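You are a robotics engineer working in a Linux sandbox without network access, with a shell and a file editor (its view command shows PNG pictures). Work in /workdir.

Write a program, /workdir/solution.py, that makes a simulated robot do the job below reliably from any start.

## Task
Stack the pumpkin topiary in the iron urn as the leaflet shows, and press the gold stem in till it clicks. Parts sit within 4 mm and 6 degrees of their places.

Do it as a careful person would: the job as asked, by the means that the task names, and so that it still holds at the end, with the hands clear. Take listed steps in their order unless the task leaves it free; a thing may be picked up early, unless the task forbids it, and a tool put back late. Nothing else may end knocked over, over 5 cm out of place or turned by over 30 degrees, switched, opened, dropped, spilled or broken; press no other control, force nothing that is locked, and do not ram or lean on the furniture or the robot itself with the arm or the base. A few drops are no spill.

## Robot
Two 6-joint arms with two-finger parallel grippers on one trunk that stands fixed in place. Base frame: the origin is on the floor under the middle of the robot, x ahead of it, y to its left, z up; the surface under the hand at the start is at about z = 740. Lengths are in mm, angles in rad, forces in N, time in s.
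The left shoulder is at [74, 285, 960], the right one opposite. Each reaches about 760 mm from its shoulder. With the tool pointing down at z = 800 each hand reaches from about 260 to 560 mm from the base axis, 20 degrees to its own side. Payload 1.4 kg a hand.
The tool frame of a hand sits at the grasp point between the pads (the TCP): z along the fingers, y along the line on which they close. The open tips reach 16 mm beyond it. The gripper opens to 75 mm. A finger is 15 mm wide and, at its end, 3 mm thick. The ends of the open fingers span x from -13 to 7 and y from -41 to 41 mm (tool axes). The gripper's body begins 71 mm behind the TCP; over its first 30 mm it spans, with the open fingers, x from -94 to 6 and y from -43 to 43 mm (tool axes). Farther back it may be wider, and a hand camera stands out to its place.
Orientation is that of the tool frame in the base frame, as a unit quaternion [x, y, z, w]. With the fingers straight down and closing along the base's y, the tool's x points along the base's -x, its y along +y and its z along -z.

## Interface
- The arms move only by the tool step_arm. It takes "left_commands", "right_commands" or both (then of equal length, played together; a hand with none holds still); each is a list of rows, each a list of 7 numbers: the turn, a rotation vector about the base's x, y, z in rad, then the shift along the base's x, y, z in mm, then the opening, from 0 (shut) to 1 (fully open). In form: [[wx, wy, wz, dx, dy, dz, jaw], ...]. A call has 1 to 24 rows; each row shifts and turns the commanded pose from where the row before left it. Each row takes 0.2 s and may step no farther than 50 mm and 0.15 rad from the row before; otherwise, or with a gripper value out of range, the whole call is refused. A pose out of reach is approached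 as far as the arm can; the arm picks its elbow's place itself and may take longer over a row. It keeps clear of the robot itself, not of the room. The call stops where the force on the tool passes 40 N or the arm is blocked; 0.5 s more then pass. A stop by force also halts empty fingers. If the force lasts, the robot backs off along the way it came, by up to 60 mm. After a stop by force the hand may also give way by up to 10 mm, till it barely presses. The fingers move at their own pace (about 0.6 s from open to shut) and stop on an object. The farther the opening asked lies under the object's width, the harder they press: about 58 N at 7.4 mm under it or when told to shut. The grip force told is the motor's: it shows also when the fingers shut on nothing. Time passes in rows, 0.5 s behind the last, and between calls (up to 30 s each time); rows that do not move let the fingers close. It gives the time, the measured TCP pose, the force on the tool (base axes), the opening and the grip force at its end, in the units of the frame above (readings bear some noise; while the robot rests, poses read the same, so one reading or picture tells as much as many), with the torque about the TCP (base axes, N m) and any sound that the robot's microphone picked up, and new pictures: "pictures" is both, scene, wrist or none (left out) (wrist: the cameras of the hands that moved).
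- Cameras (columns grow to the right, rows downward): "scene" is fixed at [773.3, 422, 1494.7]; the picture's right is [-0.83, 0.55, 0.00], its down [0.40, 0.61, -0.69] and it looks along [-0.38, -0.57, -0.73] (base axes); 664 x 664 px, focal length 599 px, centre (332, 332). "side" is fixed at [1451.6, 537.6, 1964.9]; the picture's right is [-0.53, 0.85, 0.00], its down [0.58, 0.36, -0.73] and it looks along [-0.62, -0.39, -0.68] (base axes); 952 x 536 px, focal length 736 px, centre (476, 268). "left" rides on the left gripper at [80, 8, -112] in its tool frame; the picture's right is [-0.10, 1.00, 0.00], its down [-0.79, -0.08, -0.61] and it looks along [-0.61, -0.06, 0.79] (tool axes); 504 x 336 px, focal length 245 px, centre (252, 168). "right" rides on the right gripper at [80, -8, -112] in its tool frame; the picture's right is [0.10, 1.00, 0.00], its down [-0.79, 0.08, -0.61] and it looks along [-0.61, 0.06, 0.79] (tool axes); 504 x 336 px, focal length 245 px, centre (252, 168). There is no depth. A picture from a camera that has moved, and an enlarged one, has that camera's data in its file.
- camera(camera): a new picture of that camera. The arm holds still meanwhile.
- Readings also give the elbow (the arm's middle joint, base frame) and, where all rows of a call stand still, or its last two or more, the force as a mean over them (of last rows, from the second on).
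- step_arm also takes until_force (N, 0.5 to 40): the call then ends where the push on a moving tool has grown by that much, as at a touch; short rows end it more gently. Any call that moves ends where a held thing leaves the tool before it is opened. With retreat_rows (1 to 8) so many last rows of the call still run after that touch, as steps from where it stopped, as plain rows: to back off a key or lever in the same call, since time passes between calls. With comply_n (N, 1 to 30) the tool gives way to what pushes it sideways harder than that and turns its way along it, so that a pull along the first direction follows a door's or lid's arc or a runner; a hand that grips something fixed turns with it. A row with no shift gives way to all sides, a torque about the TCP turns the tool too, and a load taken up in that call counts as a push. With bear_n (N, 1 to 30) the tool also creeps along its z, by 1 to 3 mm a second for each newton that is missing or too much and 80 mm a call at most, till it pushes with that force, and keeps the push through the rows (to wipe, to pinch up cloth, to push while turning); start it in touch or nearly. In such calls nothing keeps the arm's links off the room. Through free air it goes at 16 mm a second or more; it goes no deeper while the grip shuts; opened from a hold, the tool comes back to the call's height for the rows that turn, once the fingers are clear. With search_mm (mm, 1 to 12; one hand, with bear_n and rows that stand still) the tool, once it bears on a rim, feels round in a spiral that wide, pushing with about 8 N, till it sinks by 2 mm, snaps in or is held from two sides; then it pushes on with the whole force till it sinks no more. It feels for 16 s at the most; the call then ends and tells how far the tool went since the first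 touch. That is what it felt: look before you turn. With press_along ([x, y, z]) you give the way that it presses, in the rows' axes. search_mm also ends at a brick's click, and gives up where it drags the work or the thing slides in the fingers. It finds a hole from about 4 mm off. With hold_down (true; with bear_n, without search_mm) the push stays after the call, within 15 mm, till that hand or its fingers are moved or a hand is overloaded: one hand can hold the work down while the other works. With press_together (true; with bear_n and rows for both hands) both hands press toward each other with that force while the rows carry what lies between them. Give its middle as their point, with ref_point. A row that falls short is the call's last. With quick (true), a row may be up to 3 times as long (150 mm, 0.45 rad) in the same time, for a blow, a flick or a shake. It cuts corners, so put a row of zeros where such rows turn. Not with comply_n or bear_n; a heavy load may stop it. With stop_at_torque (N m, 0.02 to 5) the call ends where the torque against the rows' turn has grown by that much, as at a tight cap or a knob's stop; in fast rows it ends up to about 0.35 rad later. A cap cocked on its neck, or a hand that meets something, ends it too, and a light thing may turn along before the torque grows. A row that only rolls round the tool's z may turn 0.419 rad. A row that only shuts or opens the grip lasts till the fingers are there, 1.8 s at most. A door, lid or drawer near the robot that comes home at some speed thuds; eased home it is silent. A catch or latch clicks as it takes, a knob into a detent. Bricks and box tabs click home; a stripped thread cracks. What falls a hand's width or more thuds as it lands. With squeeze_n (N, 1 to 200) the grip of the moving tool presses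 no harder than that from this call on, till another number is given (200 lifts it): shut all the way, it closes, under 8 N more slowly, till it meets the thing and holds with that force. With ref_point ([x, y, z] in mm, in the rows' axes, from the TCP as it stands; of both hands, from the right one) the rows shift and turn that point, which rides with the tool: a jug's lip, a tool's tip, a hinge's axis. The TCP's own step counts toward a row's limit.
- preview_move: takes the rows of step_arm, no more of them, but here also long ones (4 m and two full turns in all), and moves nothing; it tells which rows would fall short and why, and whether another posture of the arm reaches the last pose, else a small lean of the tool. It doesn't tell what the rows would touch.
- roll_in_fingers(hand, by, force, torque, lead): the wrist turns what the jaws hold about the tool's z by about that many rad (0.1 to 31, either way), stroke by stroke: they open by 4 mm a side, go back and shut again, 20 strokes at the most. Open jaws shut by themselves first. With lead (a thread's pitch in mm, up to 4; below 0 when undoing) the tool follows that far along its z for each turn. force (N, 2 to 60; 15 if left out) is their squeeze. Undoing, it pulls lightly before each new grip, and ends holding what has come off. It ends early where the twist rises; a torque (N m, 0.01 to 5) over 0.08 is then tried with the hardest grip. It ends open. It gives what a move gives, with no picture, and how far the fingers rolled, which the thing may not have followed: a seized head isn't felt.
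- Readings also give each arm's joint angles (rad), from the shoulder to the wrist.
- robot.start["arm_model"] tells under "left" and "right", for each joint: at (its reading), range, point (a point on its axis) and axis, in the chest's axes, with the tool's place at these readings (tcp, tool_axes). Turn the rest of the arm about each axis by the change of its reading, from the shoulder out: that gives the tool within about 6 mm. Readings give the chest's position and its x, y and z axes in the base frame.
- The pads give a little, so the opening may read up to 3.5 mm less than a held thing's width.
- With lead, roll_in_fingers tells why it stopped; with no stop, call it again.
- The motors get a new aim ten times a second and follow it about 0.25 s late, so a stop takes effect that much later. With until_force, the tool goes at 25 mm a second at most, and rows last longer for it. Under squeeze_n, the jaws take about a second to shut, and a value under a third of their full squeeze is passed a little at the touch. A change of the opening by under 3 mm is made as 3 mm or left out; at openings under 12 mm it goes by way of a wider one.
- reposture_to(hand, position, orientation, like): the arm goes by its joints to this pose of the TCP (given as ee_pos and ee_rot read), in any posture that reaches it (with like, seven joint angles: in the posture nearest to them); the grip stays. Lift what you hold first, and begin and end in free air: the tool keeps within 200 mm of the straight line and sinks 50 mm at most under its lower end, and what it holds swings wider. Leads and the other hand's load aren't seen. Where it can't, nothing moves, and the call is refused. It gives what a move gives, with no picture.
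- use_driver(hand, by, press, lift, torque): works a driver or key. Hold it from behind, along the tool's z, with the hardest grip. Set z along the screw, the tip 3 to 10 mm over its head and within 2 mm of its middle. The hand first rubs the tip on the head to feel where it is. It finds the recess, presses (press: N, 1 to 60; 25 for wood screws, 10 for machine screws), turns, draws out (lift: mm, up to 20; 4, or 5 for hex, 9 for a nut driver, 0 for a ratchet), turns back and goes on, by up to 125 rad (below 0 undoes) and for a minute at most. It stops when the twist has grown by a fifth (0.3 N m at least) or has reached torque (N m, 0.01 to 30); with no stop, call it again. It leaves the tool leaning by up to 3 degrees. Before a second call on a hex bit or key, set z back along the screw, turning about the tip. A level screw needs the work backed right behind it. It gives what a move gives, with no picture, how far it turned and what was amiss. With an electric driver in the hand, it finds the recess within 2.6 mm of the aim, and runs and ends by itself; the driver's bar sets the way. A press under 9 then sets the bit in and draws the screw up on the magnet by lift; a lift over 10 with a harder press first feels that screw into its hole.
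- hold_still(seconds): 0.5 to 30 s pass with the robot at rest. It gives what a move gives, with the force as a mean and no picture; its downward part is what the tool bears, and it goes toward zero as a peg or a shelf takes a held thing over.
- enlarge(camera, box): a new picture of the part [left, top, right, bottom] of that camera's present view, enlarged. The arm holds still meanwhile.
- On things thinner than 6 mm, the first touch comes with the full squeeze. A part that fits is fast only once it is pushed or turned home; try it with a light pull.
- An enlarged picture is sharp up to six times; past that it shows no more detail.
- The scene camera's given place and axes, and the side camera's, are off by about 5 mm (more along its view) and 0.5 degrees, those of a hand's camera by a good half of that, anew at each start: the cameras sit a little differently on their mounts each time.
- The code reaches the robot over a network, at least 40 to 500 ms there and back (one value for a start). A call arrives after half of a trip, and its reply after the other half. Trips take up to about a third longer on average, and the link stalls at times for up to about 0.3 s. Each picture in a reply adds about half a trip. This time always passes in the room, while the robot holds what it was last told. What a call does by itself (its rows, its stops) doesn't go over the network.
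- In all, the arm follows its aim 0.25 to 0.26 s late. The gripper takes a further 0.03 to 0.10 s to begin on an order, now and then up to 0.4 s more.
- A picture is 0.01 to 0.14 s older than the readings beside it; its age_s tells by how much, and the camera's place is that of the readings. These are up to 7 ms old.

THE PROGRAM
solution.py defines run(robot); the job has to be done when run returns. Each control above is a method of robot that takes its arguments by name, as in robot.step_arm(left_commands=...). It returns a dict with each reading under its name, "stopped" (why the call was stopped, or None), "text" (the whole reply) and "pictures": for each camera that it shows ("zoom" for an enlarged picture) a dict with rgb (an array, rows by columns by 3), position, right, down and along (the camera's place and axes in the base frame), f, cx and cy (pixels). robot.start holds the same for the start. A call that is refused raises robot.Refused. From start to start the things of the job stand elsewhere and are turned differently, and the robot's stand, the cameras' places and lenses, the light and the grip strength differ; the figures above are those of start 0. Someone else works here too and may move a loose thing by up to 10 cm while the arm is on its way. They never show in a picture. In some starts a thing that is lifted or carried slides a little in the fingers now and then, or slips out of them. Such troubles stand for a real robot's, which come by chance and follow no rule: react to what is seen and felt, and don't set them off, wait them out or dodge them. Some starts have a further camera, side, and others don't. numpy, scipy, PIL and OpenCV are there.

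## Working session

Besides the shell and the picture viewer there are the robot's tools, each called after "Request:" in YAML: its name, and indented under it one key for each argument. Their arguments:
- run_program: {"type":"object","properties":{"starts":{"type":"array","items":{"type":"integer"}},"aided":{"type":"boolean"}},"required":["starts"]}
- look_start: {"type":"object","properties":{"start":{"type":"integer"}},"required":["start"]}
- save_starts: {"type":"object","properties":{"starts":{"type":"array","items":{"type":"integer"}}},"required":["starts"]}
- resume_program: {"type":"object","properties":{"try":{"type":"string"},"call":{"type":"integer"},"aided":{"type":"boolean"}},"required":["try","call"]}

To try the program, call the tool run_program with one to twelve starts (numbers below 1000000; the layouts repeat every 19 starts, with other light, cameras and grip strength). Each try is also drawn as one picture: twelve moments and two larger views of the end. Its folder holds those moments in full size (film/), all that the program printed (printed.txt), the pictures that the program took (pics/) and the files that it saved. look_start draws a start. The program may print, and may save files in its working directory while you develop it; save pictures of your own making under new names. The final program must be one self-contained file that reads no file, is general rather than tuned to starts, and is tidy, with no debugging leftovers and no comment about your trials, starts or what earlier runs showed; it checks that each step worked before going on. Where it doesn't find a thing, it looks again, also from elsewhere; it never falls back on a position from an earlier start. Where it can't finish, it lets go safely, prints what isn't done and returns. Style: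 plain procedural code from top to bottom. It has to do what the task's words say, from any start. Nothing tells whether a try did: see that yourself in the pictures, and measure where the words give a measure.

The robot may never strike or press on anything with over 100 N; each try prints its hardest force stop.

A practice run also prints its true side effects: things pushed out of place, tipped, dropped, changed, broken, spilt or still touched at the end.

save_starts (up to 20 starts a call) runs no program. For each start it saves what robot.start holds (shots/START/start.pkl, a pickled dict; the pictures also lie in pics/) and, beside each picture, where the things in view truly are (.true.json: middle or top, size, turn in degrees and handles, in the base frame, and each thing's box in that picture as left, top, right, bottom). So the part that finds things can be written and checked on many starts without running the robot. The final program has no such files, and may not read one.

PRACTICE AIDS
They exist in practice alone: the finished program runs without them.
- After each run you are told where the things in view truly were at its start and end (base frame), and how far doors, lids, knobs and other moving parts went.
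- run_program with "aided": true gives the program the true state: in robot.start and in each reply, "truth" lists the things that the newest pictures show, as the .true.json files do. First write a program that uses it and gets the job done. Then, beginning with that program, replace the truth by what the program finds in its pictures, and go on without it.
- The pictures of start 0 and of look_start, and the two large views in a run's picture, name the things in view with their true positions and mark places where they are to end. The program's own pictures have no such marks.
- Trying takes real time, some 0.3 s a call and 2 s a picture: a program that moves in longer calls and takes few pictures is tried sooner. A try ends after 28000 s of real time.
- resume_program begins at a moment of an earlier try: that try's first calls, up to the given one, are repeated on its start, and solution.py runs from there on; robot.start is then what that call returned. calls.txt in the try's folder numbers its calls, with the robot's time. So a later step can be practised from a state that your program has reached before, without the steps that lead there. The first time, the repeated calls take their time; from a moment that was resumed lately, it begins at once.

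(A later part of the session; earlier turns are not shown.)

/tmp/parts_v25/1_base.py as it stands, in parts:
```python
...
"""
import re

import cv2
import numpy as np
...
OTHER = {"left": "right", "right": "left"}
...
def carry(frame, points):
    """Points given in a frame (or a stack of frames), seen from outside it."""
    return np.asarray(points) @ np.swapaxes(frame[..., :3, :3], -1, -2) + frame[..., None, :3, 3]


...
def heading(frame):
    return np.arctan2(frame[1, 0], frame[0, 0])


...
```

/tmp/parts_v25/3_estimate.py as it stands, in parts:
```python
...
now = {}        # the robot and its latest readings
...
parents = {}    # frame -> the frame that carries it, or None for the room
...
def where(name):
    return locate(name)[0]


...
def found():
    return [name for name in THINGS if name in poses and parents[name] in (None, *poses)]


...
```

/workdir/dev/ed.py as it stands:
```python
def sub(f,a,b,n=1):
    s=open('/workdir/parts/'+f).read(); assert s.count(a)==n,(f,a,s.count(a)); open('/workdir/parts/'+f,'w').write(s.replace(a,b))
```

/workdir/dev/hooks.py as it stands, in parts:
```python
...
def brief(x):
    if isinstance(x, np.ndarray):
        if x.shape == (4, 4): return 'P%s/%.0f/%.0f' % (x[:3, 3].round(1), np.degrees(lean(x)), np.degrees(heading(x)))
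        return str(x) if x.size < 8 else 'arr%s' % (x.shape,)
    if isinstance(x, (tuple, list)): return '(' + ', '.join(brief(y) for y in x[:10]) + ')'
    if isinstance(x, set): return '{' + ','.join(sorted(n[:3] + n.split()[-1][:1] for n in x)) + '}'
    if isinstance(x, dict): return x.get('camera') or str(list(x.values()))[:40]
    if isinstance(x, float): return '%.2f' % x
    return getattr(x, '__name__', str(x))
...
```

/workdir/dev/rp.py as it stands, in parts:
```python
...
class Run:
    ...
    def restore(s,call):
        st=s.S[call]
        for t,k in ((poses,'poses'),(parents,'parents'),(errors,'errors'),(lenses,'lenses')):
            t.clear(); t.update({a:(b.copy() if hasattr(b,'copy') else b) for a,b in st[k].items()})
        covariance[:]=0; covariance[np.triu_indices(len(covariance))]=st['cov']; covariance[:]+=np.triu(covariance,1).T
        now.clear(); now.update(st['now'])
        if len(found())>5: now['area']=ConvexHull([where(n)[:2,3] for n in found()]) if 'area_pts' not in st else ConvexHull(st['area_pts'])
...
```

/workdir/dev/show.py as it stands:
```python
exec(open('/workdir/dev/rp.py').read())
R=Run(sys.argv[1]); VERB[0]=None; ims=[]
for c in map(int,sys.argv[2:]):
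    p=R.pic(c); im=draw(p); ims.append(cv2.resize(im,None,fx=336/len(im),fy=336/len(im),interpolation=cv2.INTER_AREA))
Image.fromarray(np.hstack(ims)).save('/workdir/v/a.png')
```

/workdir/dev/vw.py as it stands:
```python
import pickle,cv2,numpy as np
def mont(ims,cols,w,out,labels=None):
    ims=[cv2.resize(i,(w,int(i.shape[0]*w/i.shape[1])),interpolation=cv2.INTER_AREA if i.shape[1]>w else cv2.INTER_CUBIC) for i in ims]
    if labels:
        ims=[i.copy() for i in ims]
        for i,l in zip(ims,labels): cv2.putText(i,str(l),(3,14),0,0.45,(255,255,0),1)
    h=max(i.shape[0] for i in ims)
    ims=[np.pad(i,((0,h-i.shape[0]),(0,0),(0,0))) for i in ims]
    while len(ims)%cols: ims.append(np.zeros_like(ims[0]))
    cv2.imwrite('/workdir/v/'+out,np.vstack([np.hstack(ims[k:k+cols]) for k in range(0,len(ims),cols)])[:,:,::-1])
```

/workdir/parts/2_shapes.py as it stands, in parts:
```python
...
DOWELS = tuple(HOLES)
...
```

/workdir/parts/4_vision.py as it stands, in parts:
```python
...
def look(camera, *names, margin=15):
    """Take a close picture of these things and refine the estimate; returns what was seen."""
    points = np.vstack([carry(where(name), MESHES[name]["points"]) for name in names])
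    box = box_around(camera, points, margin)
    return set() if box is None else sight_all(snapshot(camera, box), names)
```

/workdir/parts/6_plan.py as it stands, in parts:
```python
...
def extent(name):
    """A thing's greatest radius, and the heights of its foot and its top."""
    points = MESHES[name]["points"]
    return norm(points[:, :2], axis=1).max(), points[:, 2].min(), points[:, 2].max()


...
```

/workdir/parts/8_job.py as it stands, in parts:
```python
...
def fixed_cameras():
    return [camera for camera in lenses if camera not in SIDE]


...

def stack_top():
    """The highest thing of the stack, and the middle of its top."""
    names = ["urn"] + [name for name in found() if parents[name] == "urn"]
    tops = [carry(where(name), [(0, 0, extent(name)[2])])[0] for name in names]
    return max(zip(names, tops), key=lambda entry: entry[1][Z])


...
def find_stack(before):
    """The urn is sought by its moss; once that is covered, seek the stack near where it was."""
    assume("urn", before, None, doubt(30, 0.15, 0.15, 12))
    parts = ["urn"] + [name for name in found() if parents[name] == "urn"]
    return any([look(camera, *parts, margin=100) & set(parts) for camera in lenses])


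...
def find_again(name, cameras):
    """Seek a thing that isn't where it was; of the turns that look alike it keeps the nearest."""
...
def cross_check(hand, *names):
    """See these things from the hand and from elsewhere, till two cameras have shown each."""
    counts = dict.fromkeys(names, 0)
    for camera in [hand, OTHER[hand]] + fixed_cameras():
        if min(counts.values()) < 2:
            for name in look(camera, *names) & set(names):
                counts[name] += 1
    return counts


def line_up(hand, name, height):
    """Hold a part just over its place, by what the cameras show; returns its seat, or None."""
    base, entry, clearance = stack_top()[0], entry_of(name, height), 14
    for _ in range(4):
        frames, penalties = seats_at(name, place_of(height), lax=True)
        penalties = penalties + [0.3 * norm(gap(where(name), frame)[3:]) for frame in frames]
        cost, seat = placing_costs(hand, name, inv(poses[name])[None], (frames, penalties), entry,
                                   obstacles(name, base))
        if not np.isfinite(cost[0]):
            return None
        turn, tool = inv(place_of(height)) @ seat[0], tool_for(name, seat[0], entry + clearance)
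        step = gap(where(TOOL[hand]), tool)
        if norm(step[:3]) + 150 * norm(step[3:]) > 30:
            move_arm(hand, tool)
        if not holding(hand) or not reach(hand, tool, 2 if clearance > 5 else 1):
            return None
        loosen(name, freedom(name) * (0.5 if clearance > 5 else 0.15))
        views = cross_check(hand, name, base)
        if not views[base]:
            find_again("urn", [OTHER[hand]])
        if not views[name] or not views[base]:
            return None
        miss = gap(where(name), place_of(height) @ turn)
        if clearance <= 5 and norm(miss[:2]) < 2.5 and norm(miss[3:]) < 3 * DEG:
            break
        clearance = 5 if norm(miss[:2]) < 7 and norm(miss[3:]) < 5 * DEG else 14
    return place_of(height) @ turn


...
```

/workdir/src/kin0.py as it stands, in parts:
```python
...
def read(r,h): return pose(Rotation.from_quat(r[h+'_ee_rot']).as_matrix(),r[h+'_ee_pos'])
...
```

View /workdir/v/a.png

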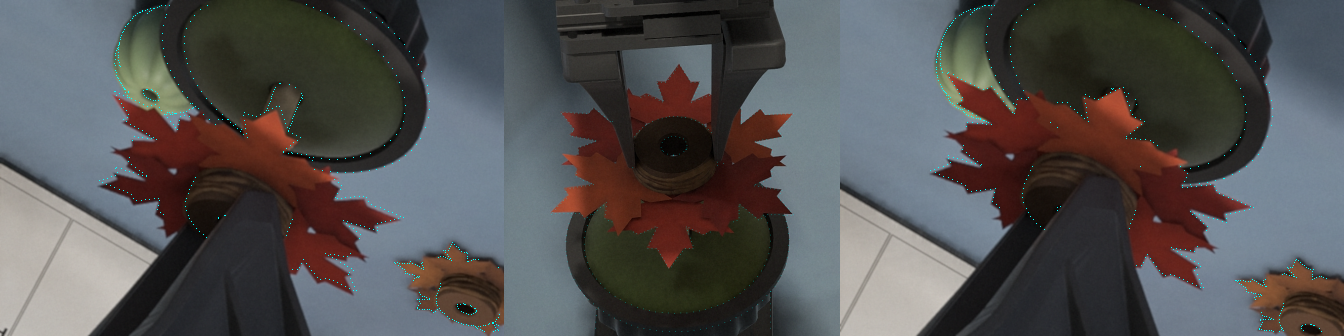

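```bash
cd /workdir && cat > /tmp/e1.py <<'E'
exec(open('dev/ed.py').read())
J='8_job.py'
sub('1_base.py','import re\n','import re\nfrom collections import Counter\n')
sub(J,'''def stack_top():
    """The highest thing of the stack, and the middle of its top."""
    names = ["urn"] + [name for name in found() if parents[name] == "urn"]
    tops = [carry(where(name), [(0, 0, extent(name)[2])])[0] for name in names]
    return max(zip(names, tops), key=lambda entry: entry[1][Z])
''','''def stack_parts():
    return ["urn"] + [name for name in found() if parents[name] == "urn"]


def stack_top():
    """The highest thing of the stack, and the middle of its top."""
    tops = [(name, carry(where(name), [(0, 0, extent(name)[2])])[0]) for name in stack_parts()]
    return max(tops, key=lambda entry: entry[1][Z])
''')
sub(J,'''    parts = ["urn"] + [name for name in found() if parents[name] == "urn"]
''','''    parts = stack_parts()
''')
sub(J,'''    """See these things from the hand and from elsewhere, till two cameras have shown each."""
    counts = dict.fromkeys(names, 0)
    for camera in [hand, OTHER[hand]] + fixed_cameras():
        if min(counts.values()) < 2:
            for name in look(camera, *names) & set(names):
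                counts[name] += 1
    return counts
''','''    """Look at these things till two cameras have shown each; counts the views of all things."""
    views = Counter()
    for camera in [hand, OTHER[hand]] + fixed_cameras():
        if any(views[name] < 2 for name in names):
            views.update(look(camera, *names))
    return views
''')
sub(J,'''        if not views[base]:
            find_again("urn", [OTHER[hand]])
        if not views[name] or not views[base]:
            return None
''','''        # A dowel may be hidden by the part over it; then the rest of the stack tells where it is.
        if not any(views[part] for part in (stack_parts() if base in DOWELS else [base])):
            find_again("urn", [OTHER[hand]])
            return None
        if not views[name]:
            return None
''')
E
python /tmp/e1.py; sed -i "s/^    if isinstance(x, dict): return x.get('camera') or str(list(x.values()))\[:40\]/    if isinstance(x, dict): return x.get('camera') or ' '.join('%s%s:%s' % (k[:3], k.split()[-1][:1], v) for k, v in x.items())[:80]/" dev/hooks.py
D=" ok  (urn|red|yel|gre|ora|stem|gold|dowel h|middle|second)|NO  (urn|red|yel|gre|ora|stem|gold|middle|second|dowel h)|find_path|watch|best_|seek| pic |step"; dev/lg.sh 033_start97 575 680 "$D" 125 | head -80
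```

```text
 576.7 - set_jaw left 0 = None tcp [526.2 172.3 761.6] F [0.1, -1.1, 1.6] open 33.2 
 581.1 - reach left P[526.2 172.3 801.6]/156/161 3 = True miss [-0.5 0.9 0.1 -0. -0.1 0.1] 
 581.1 < pick = True 
 581.1 > insert left brown 224
 581.1 > line_up left brown 224
 586.0 - travel left [-0.53 0.29 1.31 1.11 -0.05 -0.15] = True tcp [ 411.3 96.4 1033.3] F [3.6, -1.5, 1.0] open 33.2 
 588.0 - reach left P[ 406.7 97.3 1028.4]/156/142 2 = True miss [ 1.3 -0.4 -0.3 0. -0.1 0.1] 
 588.0 ok white sup 0.69 col 0.99 sur 2.9 sh 0.52 e[ 1.5 0.9 -0. ] t0/0
 588.0 ok brown + sup 0.63 col 0.72 sur 0.5 sh 0.90 e[ 2.4 1.1 -0.5] t0/0
 588.0 NO white + sup 0.37 col 0.98 sur 1.7 sh 0.59 e[ 1.4 0.9 -0. ] t0/0
 588.0 ok brown + sup 0.70 col 1.00 sur 3.3 sh 0.77 e[ 1.3 1.7 -0.3] t1/0
 588.0 ok third dowel sup 0.99 col 0.47 sur 0.9 sh 0.60 e[1.6 1.5 0.7] t0/0
 588.0 ok white sup 0.73 col 0.88 sur 1.9 sh 0.90 e[ 1.5 1. -0.1] t0/0
 588.0 NO brown + sup 0.23 col 0.52 sur 3.9 sh 0.74 e[ 1.4 1.8 -0.3] t1/0
 588.0 ok third dowel + sup 0.65 col 0.60 sur 0.4 sh 0.52 e[1.6 1.4 0.7] t0/0
 588.0 - cross_check left brown third dowel = [2, 2] 
 591.4 - travel left [-0.5 0.32 1.26 1.16 -0.17 -0.36] = True tcp [ 407.6 94.8 1030. ] F [-0.3, 1.0, -0.7] open 33.2 
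 592.5 - reach left P[ 407.8 97.3 1028.8]/156/132 2 = True miss [-0.9 -0.3 -0.4 0. -0.1 0.1] 
 592.5 ok white sup 0.63 col 0.91 sur 5.0 sh 0.56 e[ 1.5 1.1 -0. ] t0/0
 592.5 NO brown + sup 0.25 col 0.35 sur 0.5 sh 0.90 e[1.1 2.3 0.2] t0/2
 592.5 ok third dowel + sup 0.45 col 0.44 sur 0.6 sh 0.37 e[1.7 1.6 0.7] t0/0
 592.5 NO white + sup 0.40 col 0.98 sur 1.5 sh 0.59 e[ 1.5 1.1 -0. ] t0/0
 592.5 ok brown + sup 0.48 col 0.29 sur 3.6 sh 0.90 e[2.3 4. 0.6] t0/2
 592.5 ok third dowel sup 0.99 col 0.45 sur 0.9 sh 0.60 e[1.7 1.6 0.8] t0/0
 592.5 ok white sup 0.74 col 0.87 sur 1.2 sh 0.90 e[ 1.6 1.1 -0. ] t0/0
 592.5 NO brown + sup 0.21 col 0.44 sur 0.4 sh 0.79 e[2.3 4. 0.6] t0/2
 592.5 ok third dowel + sup 0.72 col 0.65 sur 0.3 sh 0.39 e[1.7 1.6 0.8] t0/0
 592.5 ok white sup 0.73 col 0.97 sur 1.9 sh 0.65 e[ 1.5 1.1 -0.1] t0/0
 592.5 NO brown + sup 0.17 col 0.35 sur 3.2 sh 0.89 e[2.3 4. 0.6] t0/2
 592.5 ok third dowel + sup 0.63 col 0.52 sur 2.0 sh 0.57 e[1.7 1.6 0.8] t0/0
 592.5 - cross_check left brown third dowel = [1, 4] 
 596.3 - reach left P[ 406.8 95.8 1019.3]/156/130 1 = True miss [ 0.2 -0.4 1. -0. -0.4 -0. ] 
 596.3 ok white + sup 0.59 col 0.95 sur 4.0 sh 0.41 e[0.9 0.2 0.2] t0/0
 596.3 NO brown + sup 0.22 col 0.35 sur 3.2 sh 0.89 e[1.6 2.3 0.6] t0/2
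 596.3 NO third dowel + sup 0.10 col 0.25 sur 0.1 sh 0.17 e[1.7 1.6 0.8] t0/0
 596.3 NO white + sup 0.42 col 0.96 sur 1.4 sh 0.61 e[1.1 0.5 0.2] t0/0
 596.3 ok brown + sup 0.71 col 0.13 sur 6.6 sh 0.77 e[2.4 4. 0.7] t1/2
 596.3 ok third dowel sup 0.99 col 0.41 sur 0.9 sh 0.59 e[1.6 1.6 0.9] t0/0
 596.3 ok white sup 0.69 col 0.85 sur 4.7 sh 0.88 e[ 1.4 0.7 -0.3] t0/0
 596.3 NO brown + sup 0.25 col 0.56 sur 3.8 sh 0.81 e[2.5 4.1 0.7] t1/2
 596.3 ok third dowel sup 0.61 col 0.53 sur 1.1 sh 0.23 e[1.7 1.6 0.9] t0/0
 596.3 ok white sup 0.66 col 0.91 sur 2.2 sh 0.68 e[ 1.4 0.9 -0.3] t0/0
 596.3 NO brown + sup 0.18 col 0.39 sur 4.6 sh 0.90 e[2.5 4.2 0.7] t1/2
 596.3 ok third dowel + sup 0.56 col 0.45 sur 1.8 sh 0.32 e[1.7 1.6 0.9] t0/0
 596.3 - cross_check left brown third dowel = [1, 3] 
 600.7 - reach left P[ 406.1 94.4 1018.9]/156/131 1 = True miss [-0.6 -0.4 -0.2 -0.1 0.4 0.1] 
 600.7 ok white + sup 0.59 col 0.87 sur 1.2 sh 0.48 e[ 1.4 0.9 -0.2] t0/0
 600.7 NO brown + sup 0.27 col 0.37 sur 2.1 sh 0.91 e[3.4 5.2 1. ] t0/2
 600.7 NO third dowel + sup 0.27 col 0.33 sur 0.1 sh 0.24 e[1.7 1.7 0.9] t0/0
 600.7 NO white + sup 0.41 col 0.97 sur 1.5 sh 0.59 e[ 1.4 0.9 -0.3] t0/0
 600.7 ok brown + sup 0.69 col 1.00 sur 3.5 sh 0.74 e[3.9 5.3 0.6] t0/2
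 600.7 ok third dowel sup 0.99 col 0.42 sur 1.0 sh 0.61 e[1.7 1.7 0.9] t0/0
 600.7 ok white sup 0.71 col 0.84 sur 1.3 sh 0.91 e[ 1.5 0.9 -0.3] t0/0
 600.7 NO brown + sup 0.26 col 0.39 sur 7.9 sh 0.75 e[3.9 5.3 0.6] t0/2
 600.7 ok third dowel + sup 0.54 col 0.47 sur 1.1 sh 0.37 e[1.7 1.7 0.9] t0/0
 600.7 ok white sup 0.66 col 0.94 sur 1.3 sh 0.70 e[ 1.5 1. -0.3] t0/0
 600.7 NO brown + sup 0.23 col 0.30 sur 1.5 sh 0.85 e[3.8 5.3 0.6] t0/2
 600.7 ok third dowel + sup 0.48 col 0.50 sur 1.8 sh 0.32 e[1.7 1.7 0.9] t0/0
 600.7 - cross_check left brown third dowel = [1, 3] 
 600.7 < line_up = P[408.6 95.8 964.2]/0/25 [5.1s]
 606.7 - reach left P[ 405.4 95.2 1017.7]/155/118 0.60 = True miss [-0.2 -0. -0. 0. -0.2 0. ] 
 606.7 > lower left brown P[408.6 95.8 964.2]/0/25 28.50
 619.2 < lower = None off [ 1.4 0.5 28.5 -0.5 -0.3 -0.2] 
 621.4 - reach left P[ 406.8 95.8 1026.2]/155/117 3 = True miss [ 0.6 0.2 -1.2 -0.2 -0.2 0.1] 
 621.4 > line_up left brown 224
 621.4 - reach left P[ 405.4 95.2 1028.2]/155/118 2 = True miss [-0.8 -0.5 0.9 0.3 0.1 0.2] 
 621.4 ok white sup 0.62 col 0.85 sur 1.5 sh 0.60 e[ 1.4 2.4 -0.2] t0/0
 621.4 NO brown + sup 0.28 col 0.27 sur 2.0 sh 0.86 e[ 4.4 5. -0.2] t0/2
 621.4 ok third dowel + sup 0.57 col 0.57 sur 0.5 sh 0.31 e[1.4 2.8 0.9] t0/0
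 621.4 NO white + sup 0.41 col 0.96 sur 0.9 sh 0.61 e[ 1.7 2.4 -0.2] t0/0
 621.4 ok brown + sup 0.73 col 1.00 sur 1.7 sh 0.76 e[3.8 5.8 0.5] t0/2
 621.4 ok third dowel sup 0.99 col 0.45 sur 1.7 sh 0.60 e[1.7 2.4 0.9] t0/0
 621.4 ok white sup 0.72 col 0.88 sur 1.7 sh 0.91 e[ 1.6 2.1 -0.1] t0/0
 621.4 NO brown + sup 0.27 col 0.39 sur 0.7 sh 0.84 e[3.7 5.6 0.5] t0/2
 621.4 ok third dowel + sup 0.75 col 0.66 sur 0.3 sh 0.38 e[1.5 2.2 0.9] t0/0
 621.4 ok white sup 0.73 col 0.98 sur 1.4 sh 0.66 e[ 1.5 2.1 -0.2] t0/0
 621.4 NO brown + sup 0.23 col 0.27 sur 3.4 sh 0.84 e[3.7 5.6 0.5] t0/2
 621.4 ok third dowel + sup 0.63 col 0.51 sur 1.7 sh 0.51 e[1.4 2. 0.9] t0/0
 621.4 - cross_check left brown third dowel = [1, 4] 
 626.2 - reach left P[ 405.8 93.8 1018.7]/155/118 1 = True miss [ 0.3 0.1 -0.1 0.2 0.1 -0.2] 
```

```bash
cd /workdir && grep " pic " runs/033_start97/out.txt | awk '$1>570 && $1<594 {printf "%s %s %s; ", $1,$3,$4}'; python - <<'E'
exec(open('/workdir/dev/rp.py').read())
R=Run('033_start97')
for c in sorted(R.S):
    st=R.S[c]
    if 545<st['now']['time']<602:
        R.restore(c); T=now['truth']; T=T['things'] if isinstance(T,dict) else T
        t=[t for t in T if 'brown' in t['name']]
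        if t and 'brown collar' in poses: print(c,st['now']['time'],st['camera'],'est yaw %.1f'%np.degrees(heading(where('brown collar'))),'true',t[0].get('turn'),t[0]['tilt'])
E
python dev/show.py 033_start97 $(grep " pic " runs/033_start97/out.txt | awk '$1>587 && $1<594 && $4!="side" {print $3}' | head -4)
```

```text
571.9 424 left; 588.0 434 left; 588.0 435 right; 588.0 436 scene; 592.5 439 left; 592.5 440 right; 592.5 441 scene; 592.5 442 side; 416 557.5 scene est yaw 44.1 true None 0
417 557.5 side est yaw 44.1 true None 0
421 569.1 left est yaw 44.1 true None 0
424 571.9 left est yaw 44.1 true None 0
434 588.0 left est yaw 25.4 true None 0
435 588.0 right est yaw 25.3 true None 0
436 588.0 scene est yaw 37.2 true None 0
439 592.5 left est yaw 25.3 true None 2
440 592.5 right est yaw 25.3 true None 2
441 592.5 scene est yaw 27.3 true None 2
442 592.5 side est yaw 27.3 true None 2
444 596.3 left est yaw 25.5 true None 2
445 596.3 right est yaw 25.7 true None 2
446 596.3 scene est yaw 24.7 true None 2
447 596.3 side est yaw 24.7 true None 2
450 600.7 left est yaw 25.4 true None 2
451 600.7 right est yaw 25.4 true None 2
452 600.7 scene est yaw 38.5 true None 2
453 600.7 side est yaw 38.5 true None 2
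```

View /workdir/v/a.png

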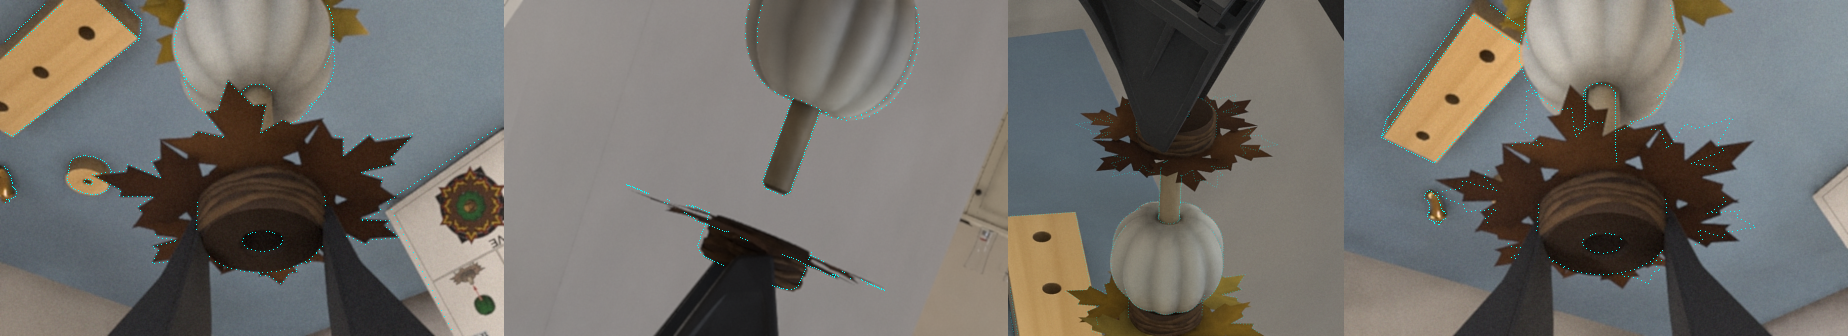

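```bash
cd /workdir && ls && wc -l parts/*.py && cat mk.sh && cat parts/1_base.py parts/2_shapes.py
```

```text
dev
exp
mk.sh
out.txt
parts
pics
runs
shots
solution.py
src
start0
v
  136 parts/1_base.py
  150 parts/2_shapes.py
  185 parts/3_estimate.py
  313 parts/4_vision.py
   99 parts/5_find.py
  397 parts/6_plan.py
  147 parts/7_move.py
  444 parts/8_job.py
 1871 total
#!/bin/bash
cd /workdir; python - "$@" <<'P'
import glob,sys
s="\n\n".join(open(f).read().rstrip("\n")+"\n" for f in sorted(glob.glob('parts/[0-9]_*.py')))
for f in sys.argv[1:]: s+=open(f'dev/{f}.py').read()
open('solution.py','w').write(s)
P
"""Stack the pumpkin topiary in its iron urn and press the gold stem in till it clicks.

The arms' readings are degrees off, so the program keeps one joint estimate (a Kalman filter)
of the arms' errors, the cameras' places and the parts' poses. It refines that estimate by
fitting the parts' outlines to its pictures, and plans each grasp and path against it.
Lengths are in mm, angles in rad, and a pose is a 4 x 4 matrix.
"""
import re
from collections import Counter

import cv2
import numpy as np
from numpy.linalg import inv, norm
from scipy.spatial import ConvexHull
from scipy.spatial.transform import Rotation

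DEG = np.pi / 180
TABLE = 740.0
SIDE = {"left": 1.0, "right": -1.0}
OTHER = {"left": "right", "right": "left"}
X, Y, Z = 0, 1, 2


# ---------------------------------------------------------------- geometry

def pose(rotation, position):
    result = np.eye(4)
    result[:3, :3], result[:3, 3] = rotation, position
    return result


def shift(x=0.0, y=0.0, z=0.0):
    """A pure shift; arrays give a stack of poses."""
    offset = np.stack(np.broadcast_arrays(x, y, z), -1)
    result = np.zeros(offset.shape[:-1] + (4, 4)) + np.eye(4)
    result[..., :3, 3] = offset
    return result


def spin(axis, angle):
    """A pure turn about X, Y or Z; an array gives a stack of poses."""
    result = np.zeros(np.shape(angle) + (4, 4)) + np.eye(4)
    i, j = (axis + 1) % 3, (axis + 2) % 3
    result[..., i, i] = result[..., j, j] = np.cos(angle)
    result[..., j, i], result[..., i, j] = np.sin(angle), -np.sin(angle)
    return result


def carry(frame, points):
    """Points given in a frame (or a stack of frames), seen from outside it."""
    return np.asarray(points) @ np.swapaxes(frame[..., :3, :3], -1, -2) + frame[..., None, :3, 3]


def nudged(start, step):
    """The pose shifted by step[:3] and turned about its own origin by step[3:]."""
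    return pose(Rotation.from_rotvec(step[3:]).as_matrix() @ start[:3, :3], start[:3, 3] + step[:3])


def gap(start, end):
    """The step that nudges one pose onto another."""
    turn = Rotation.from_matrix(end[:3, :3] @ start[:3, :3].T).as_rotvec()
    return np.r_[end[:3, 3] - start[:3, 3], turn]


def heading(frame):
    return np.arctan2(frame[1, 0], frame[0, 0])


def lean(frame):
    return np.arccos(np.clip(frame[..., 2, 2], -1, 1))


def upright(frame, height):
    """The pose set straight at a height, with its place and heading kept."""
    return shift(frame[X, 3], frame[Y, 3], height) @ spin(Z, heading(frame))


def crossing(vector):
    x, y, z = vector
    return np.array([[0, -z, y], [z, 0, -x], [-y, x, 0]])


def grid(*axes):
    """All combinations of the values, as one flat array for each axis."""
    return [values.ravel() for values in np.meshgrid(*axes, indexing="ij")]


# ---------------------------------------------------------------- the arms

DOWN = np.diag([-1.0, 1.0, -1.0, 1.0])
UPPER_ARM, FOREARM, FOREARM_RISE, WRIST = 264.0, 245.0, 60.0, 74.0
FLANGE = shift(-44, 0, -166.3) @ DOWN
JOINT_AXES = (Z, Y, Y, Y, X, Z)
JOINT_LOW = np.array([-2.0, -1.5, 0.42, -1.535, -1.4, -2.059])
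JOINT_HIGH = np.array([2.0, 2.059, 3.0, 1.535, 1.4, 2.059])
JOINT_STIFFNESS = np.array([80, 80, 80, 10, 10, 10]) * 1000.0     # N mm per rad
FULL_OPENING = 75.0


def shoulder(hand):
    return shift(60, 300 * SIDE[hand], 960)


def link_frames(joints):
    """The frames of the six links and of the tool, from the shoulder."""
    mounts = (shift(), shift(20), shift(0, 0, UPPER_ARM) @ spin(Y, -np.pi / 2),
              shift(FOREARM, 0, FOREARM_RISE) @ spin(Y, -np.pi / 2), shift(0, 0, -WRIST), shift())
    frames = [np.eye(4)]
    for i, (mount, axis) in enumerate(zip(mounts, JOINT_AXES)):
        frames.append(frames[-1] @ mount @ spin(axis, joints[..., i]))
    return np.stack(frames[1:] + [frames[-1] @ FLANGE], -3)


def solve_joints(tool):
    """The joint angles that put the tool at a pose given from the shoulder; NaN if too far."""
    wrist = tool @ inv(FLANGE)
    x, y, z = np.moveaxis(wrist[..., :3, 3], -1, 0)
    swing = np.arctan2(y, x)
    local = spin(Z, -swing) @ wrist
    pitch = np.arctan2(local[..., 0, 2], local[..., 2, 2])
    out, up = np.hypot(x, y) - 20 + WRIST * np.sin(pitch), z + WRIST * np.cos(pitch)
    fore = np.hypot(FOREARM, FOREARM_RISE)
    cosine = (out ** 2 + up ** 2 - UPPER_ARM ** 2 - fore ** 2) / (2 * UPPER_ARM * fore)
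    bend = np.arccos(np.where(np.abs(cosine) <= 1, cosine, np.nan))
    lift = np.arctan2(out, up) - np.arctan2(fore * np.sin(bend), UPPER_ARM + fore * cosine)
    elbow = bend + np.arctan2(FOREARM_RISE, FOREARM)
    return np.stack([swing, lift, elbow, pitch + np.pi - lift - elbow,
                     -np.arcsin(np.clip(local[..., 1, 2], -1, 1)),
                     np.arctan2(local[..., 1, 0], local[..., 1, 1])], -1)


def spare(joints):
    """How far the joints are from their nearest limit; below zero if out of reach."""
    return np.nan_to_num(np.minimum(joints - JOINT_LOW, JOINT_HIGH - joints).min(-1), nan=-1.0)


# ---------------------------------------------------------------- shapes

def skin(rings, creases=(), plain=(), painted=None):
    """A closed mesh over a stack of rings.

    Its outline is fitted to pictures, except on the plain bands; the creases are rings that
    show even inside the outline; the painted bands (all, if not told) have the thing's colour.
    """
    count, around = rings.shape[:2]
    band, step = grid(np.arange(count - 1), np.arange(around))
    a, b = band * around + step, band * around + (step + 1) % around
    faces = np.r_[np.c_[a, b, b + around], np.c_[a, b + around, a + around]]
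    upper = len(a)
    edges = np.r_[np.c_[b, b + around, a, upper + b], np.c_[a, b + around, upper + a, a],
                  np.c_[a, b, a, upper + a - around]]
    used = ~np.isin(band, plain)
    crease = np.r_[np.zeros(2 * upper, bool), np.isin(band, creases)]
    keep = crease | np.r_[used, used, used & (band > 0) & ~np.isin(band - 1, plain)]
    paint = np.tile(used if painted is None else np.isin(band, painted), 3)
    return {"points": rings.reshape(-1, 3), "faces": faces, "edges": edges[keep],
            "crease": crease[keep], "paint": paint[keep]}


def joined(*meshes):
    points = np.cumsum([0] + [len(mesh["points"]) for mesh in meshes])
    faces = np.cumsum([0] + [len(mesh["faces"]) for mesh in meshes])
    offsets = {"faces": points, "edges": np.c_[points, points, faces, faces]}
    return {key: np.concatenate([mesh[key] + offsets[key][i] if key in offsets else mesh[key]
                                 for i, mesh in enumerate(meshes)]) for key in meshes[0]}


def lathe(profile, around=48):
    """Rings of a round shape, from (radius, height) pairs."""
    radius, height = np.array(profile, float).T
    radius, angle = np.maximum(radius, 0.05), np.arange(around) * 2 * np.pi / around
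    return np.stack([np.outer(radius, np.cos(angle)), np.outer(radius, np.sin(angle)),
                     np.outer(height, np.ones(around))], -1)


def slab(sections):
    """Rings of a closed shape, from rectangles given as (x0, x1, y0, y1, z)."""
    rings = np.array([[(x1, y1, z), (x0, y1, z), (x0, y0, z), (x1, y0, z)]
                      for x0, x1, y0, y1, z in sections], float)
    first, last = (0.99 * ring.mean(0) + 0.01 * ring for ring in (rings[0], rings[-1]))
    return np.r_[[first], rings, [last]]


def block(half_x, half_y, bottom, top):
    return slab([(-half_x, half_x, -half_y, half_y, z) for z in (bottom, top)])


def urn_mesh():
    bowl = [(0, 12), (33, 12), (33, 16), (16, 28), (16, 40), (34, 55), (42, 72), (43, 89.5),
            (49.8, 89.5), (49.8, 92.6), (44, 92.6), (44, 92), (41.6, 92), (40.6, 93.5), (36, 95.9),
            (22, 97.2), (6, 97.8), (5.05, 96.8), (5.05, 80), (0, 80)]
    return joined(skin(lathe(bowl, 60), creases=[12, 17], plain=[*range(7), 10, 11, 17, 18],
                       painted=range(12, 16)),
                  skin(block(41.7, 41.7, 0, 14.6), painted=()))


def collar_mesh(radius):
    hub = [(5.6, 0), (18.2, 0), (18.2, 12), (16.5, 14), (5.9, 14), (5.6, 13.2), (5.6, 0)]
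    half = np.array([(1, 0), (0.752, 0.126), (0.745, 0.22), (0.471, 0.135), (0.576, 0.309),
                     (0.531, 0.386), (0.3, 0.347), (0, 0.15)]) * (radius - 15) + (15, 0)
    rim = np.c_[np.r_[half[:0:-1] * (1, -1), half], np.full(15, 2.55)]
    core = 0.99 * np.array([0.3 * radius + 10.5, 0, 2.55]) + 0.01 * rim
    pieces = [skin(lathe(hub, 36), creases=[5], plain=[0, 5], painted=())]
    for angle in np.arange(6) * 60 * DEG:
        leaf = skin(carry(spin(Z, angle), [core - (0, 0, 0.3), rim, core + (0, 0, 0.3)]))
        ends = leaf["edges"][:, :2]
        outer = ((ends >= 17) & (ends <= 27)).all(1)
        pieces.append({**leaf, **{key: leaf[key][outer] for key in ("edges", "crease", "paint")}})
    return joined(*pieces)


def pumpkin_mesh(radius, height, hole):
    side = np.array([(0.3, 0), (0.556, 0.02), (0.674, 0.059), (0.777, 0.117), (0.865, 0.191),
                     (0.934, 0.28), (0.981, 0.387), (1, 0.5), (0.987, 0.604), (0.947, 0.698),
                     (0.885, 0.783), (0.801, 0.86), (0.688, 0.927), (0.558, 0.977), (0.426, 1),
                     (0.305, 1)]) * (radius, height)
    bore = [(hole, height - 0.7), (hole - 0.5, height - 2), (hole - 0.5, height - 12)]
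    rings = lathe(np.r_[[(0, 1)], side, bore, [(0, height - 12)]], 60)
    rings[1:17, :, :2] *= 1 - np.tile([0, 0.013, 0.042, 0.089, 0.042, 0.013], 10)[:, None]
    return skin(rings, creases=[17], plain=[17, 18, 19])


def stem_mesh():
    """The stem from its round sections as (x, z, radius, slant); z = 0 lies under its flange."""
    sections = [(0, -10.9, 0, 0), (0, -10.9, 2.45, 0), (0, -10.15, 3.2, 0), (0, 0, 3.2, 0),
                (0, 0, 9.7, 0), (0, 2.2, 9.7, 0), (0, 2.3, 8.6, 0), (0, 7, 6.6, 0),
                (0.2, 13, 5.75, 0.14), (1.1, 20, 5.65, 0.3), (3.5, 27, 5.35, 0.51),
                (6.55, 30.9, 5.3, 0.65), (6.55, 30.9, 0, 0.65)]
    return skin(np.array([carry(shift(x, 0, z) @ spin(Y, slant), lathe([(radius, 0)], 20)[0])
                          for x, z, radius, slant in sections]))


FINGER_SECTIONS = np.array([(-94, 6.6, 2.8, 27, -62), (-50.3, 6.6, 1.9, 18, -38),
                            (-28.9, 6.6, 1, 7.2, -12.4), (-6.8, 6.6, 0, 2.4, 14),
                            (-4.6, 5.6, 0.4, 2.3, 15.5)])


def fingers_mesh(opening):
    """Both fingers in the tool frame; only their tapered ends are fitted."""
    x0, x1, inner, outer, z = FINGER_SECTIONS.T
    inner, outer = inner + opening / 2, outer + opening / 2
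    return joined(*[skin(slab(np.c_[x0, x1, y0, y1, z]), plain=[0, 1])
                    for y0, y1 in ((inner, outer), (-outer, -inner))])


LEAFLET_FACE = spin(X, -27 * DEG)
MESHES = {
    "urn": urn_mesh(),
    "red collar": collar_mesh(59.0),
    "yellow collar": collar_mesh(53.1),
    "brown collar": collar_mesh(46.7),
    "orange pumpkin": pumpkin_mesh(32.5, 52, 5.3),
    "white pumpkin": pumpkin_mesh(28.0, 46, 5.3),
    "green pumpkin": pumpkin_mesh(23.4, 40, 3.8),
    "dowel holder": skin(block(79.7, 24.8, 0, 21.6), creases=[2]),
    "stem rest": skin(lathe([(4, 0), (20, 0), (20, 15.7), (4, 15.7), (4, 0)]), [3], [3]),
    "gold stem": stem_mesh(),
    "leaflet": skin(carry(LEAFLET_FACE, block(210, 1, 0, 297))),
}
HOLES = {"middle dowel": 0, "second dowel": -55, "third dowel": 55}
DOWELS = tuple(HOLES)
for dowel in DOWELS:
    MESHES[dowel] = skin(lathe([(0, 0), (3.3, 0), (4.9, 1.6), (4.9, 45.4), (3.3, 47), (0, 47)], 24))


def arm_balls(hand, opening):
    """Balls that cover an arm, as rows of (link, x, y, z, radius); link 6 is the tool."""
    finger = [(-3.5, 1.4, 13.5, 1.8), (5, 1.4, 13.5, 1.8), (-15, 2.7, 0, 3), (-5, 2.7, 2, 3),
              (4, 2.7, 0, 3), (-27, 4.3, -14, 4.5), (-12, 4.3, -14, 4.5), (3, 4.3, -14, 4.5),
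              (-41, 8, -32, 9), (-20, 8, -32, 9), (0, 8, -32, 9), (-60, 14, -56, 16),
              (-33, 14, -56, 16), (-6, 14, -56, 16), (-82, 14, -66, 17)]
    balls = [(6, x, side * (y + opening / 2), z, r) for x, y, z, r in finger for side in (1, -1)]
    balls += [(6, x, y, -82, 22) for x in (-76, -44, -12) for y in (-28, 0, 28)]
    balls += [(6, x, 6 * SIDE[hand], -126, 12) for x in (10, 35, 60)]
    balls += [(6, 88, 9 * SIDE[hand], -122, 15), (6, -47, 0, -115, 40), (6, -44, 0, -145, 36),
              (6, -44, 0, -175, 42), (3, 0, 0, 0, 50), (3, 0, 0, -37, 45), (3, 45, 0, -74, 45)]
    balls += [(2, x, 0, 60, 42) for x in (20, 75, 130, 185)]
    balls += [(2, 0, 0, 0, 50)] + [(1, 0, 0, z, 45) for z in (66, 132, 198)]
    return np.array(balls)


GRIPPER_BODY = skin(slab([(-94, 6, -44, 44, z) for z in (-95, -66)]))
PLATFORM = shift(40, 0, 840)
PLATFORM_MESH = skin(block(120, 430, -30, 30))
```

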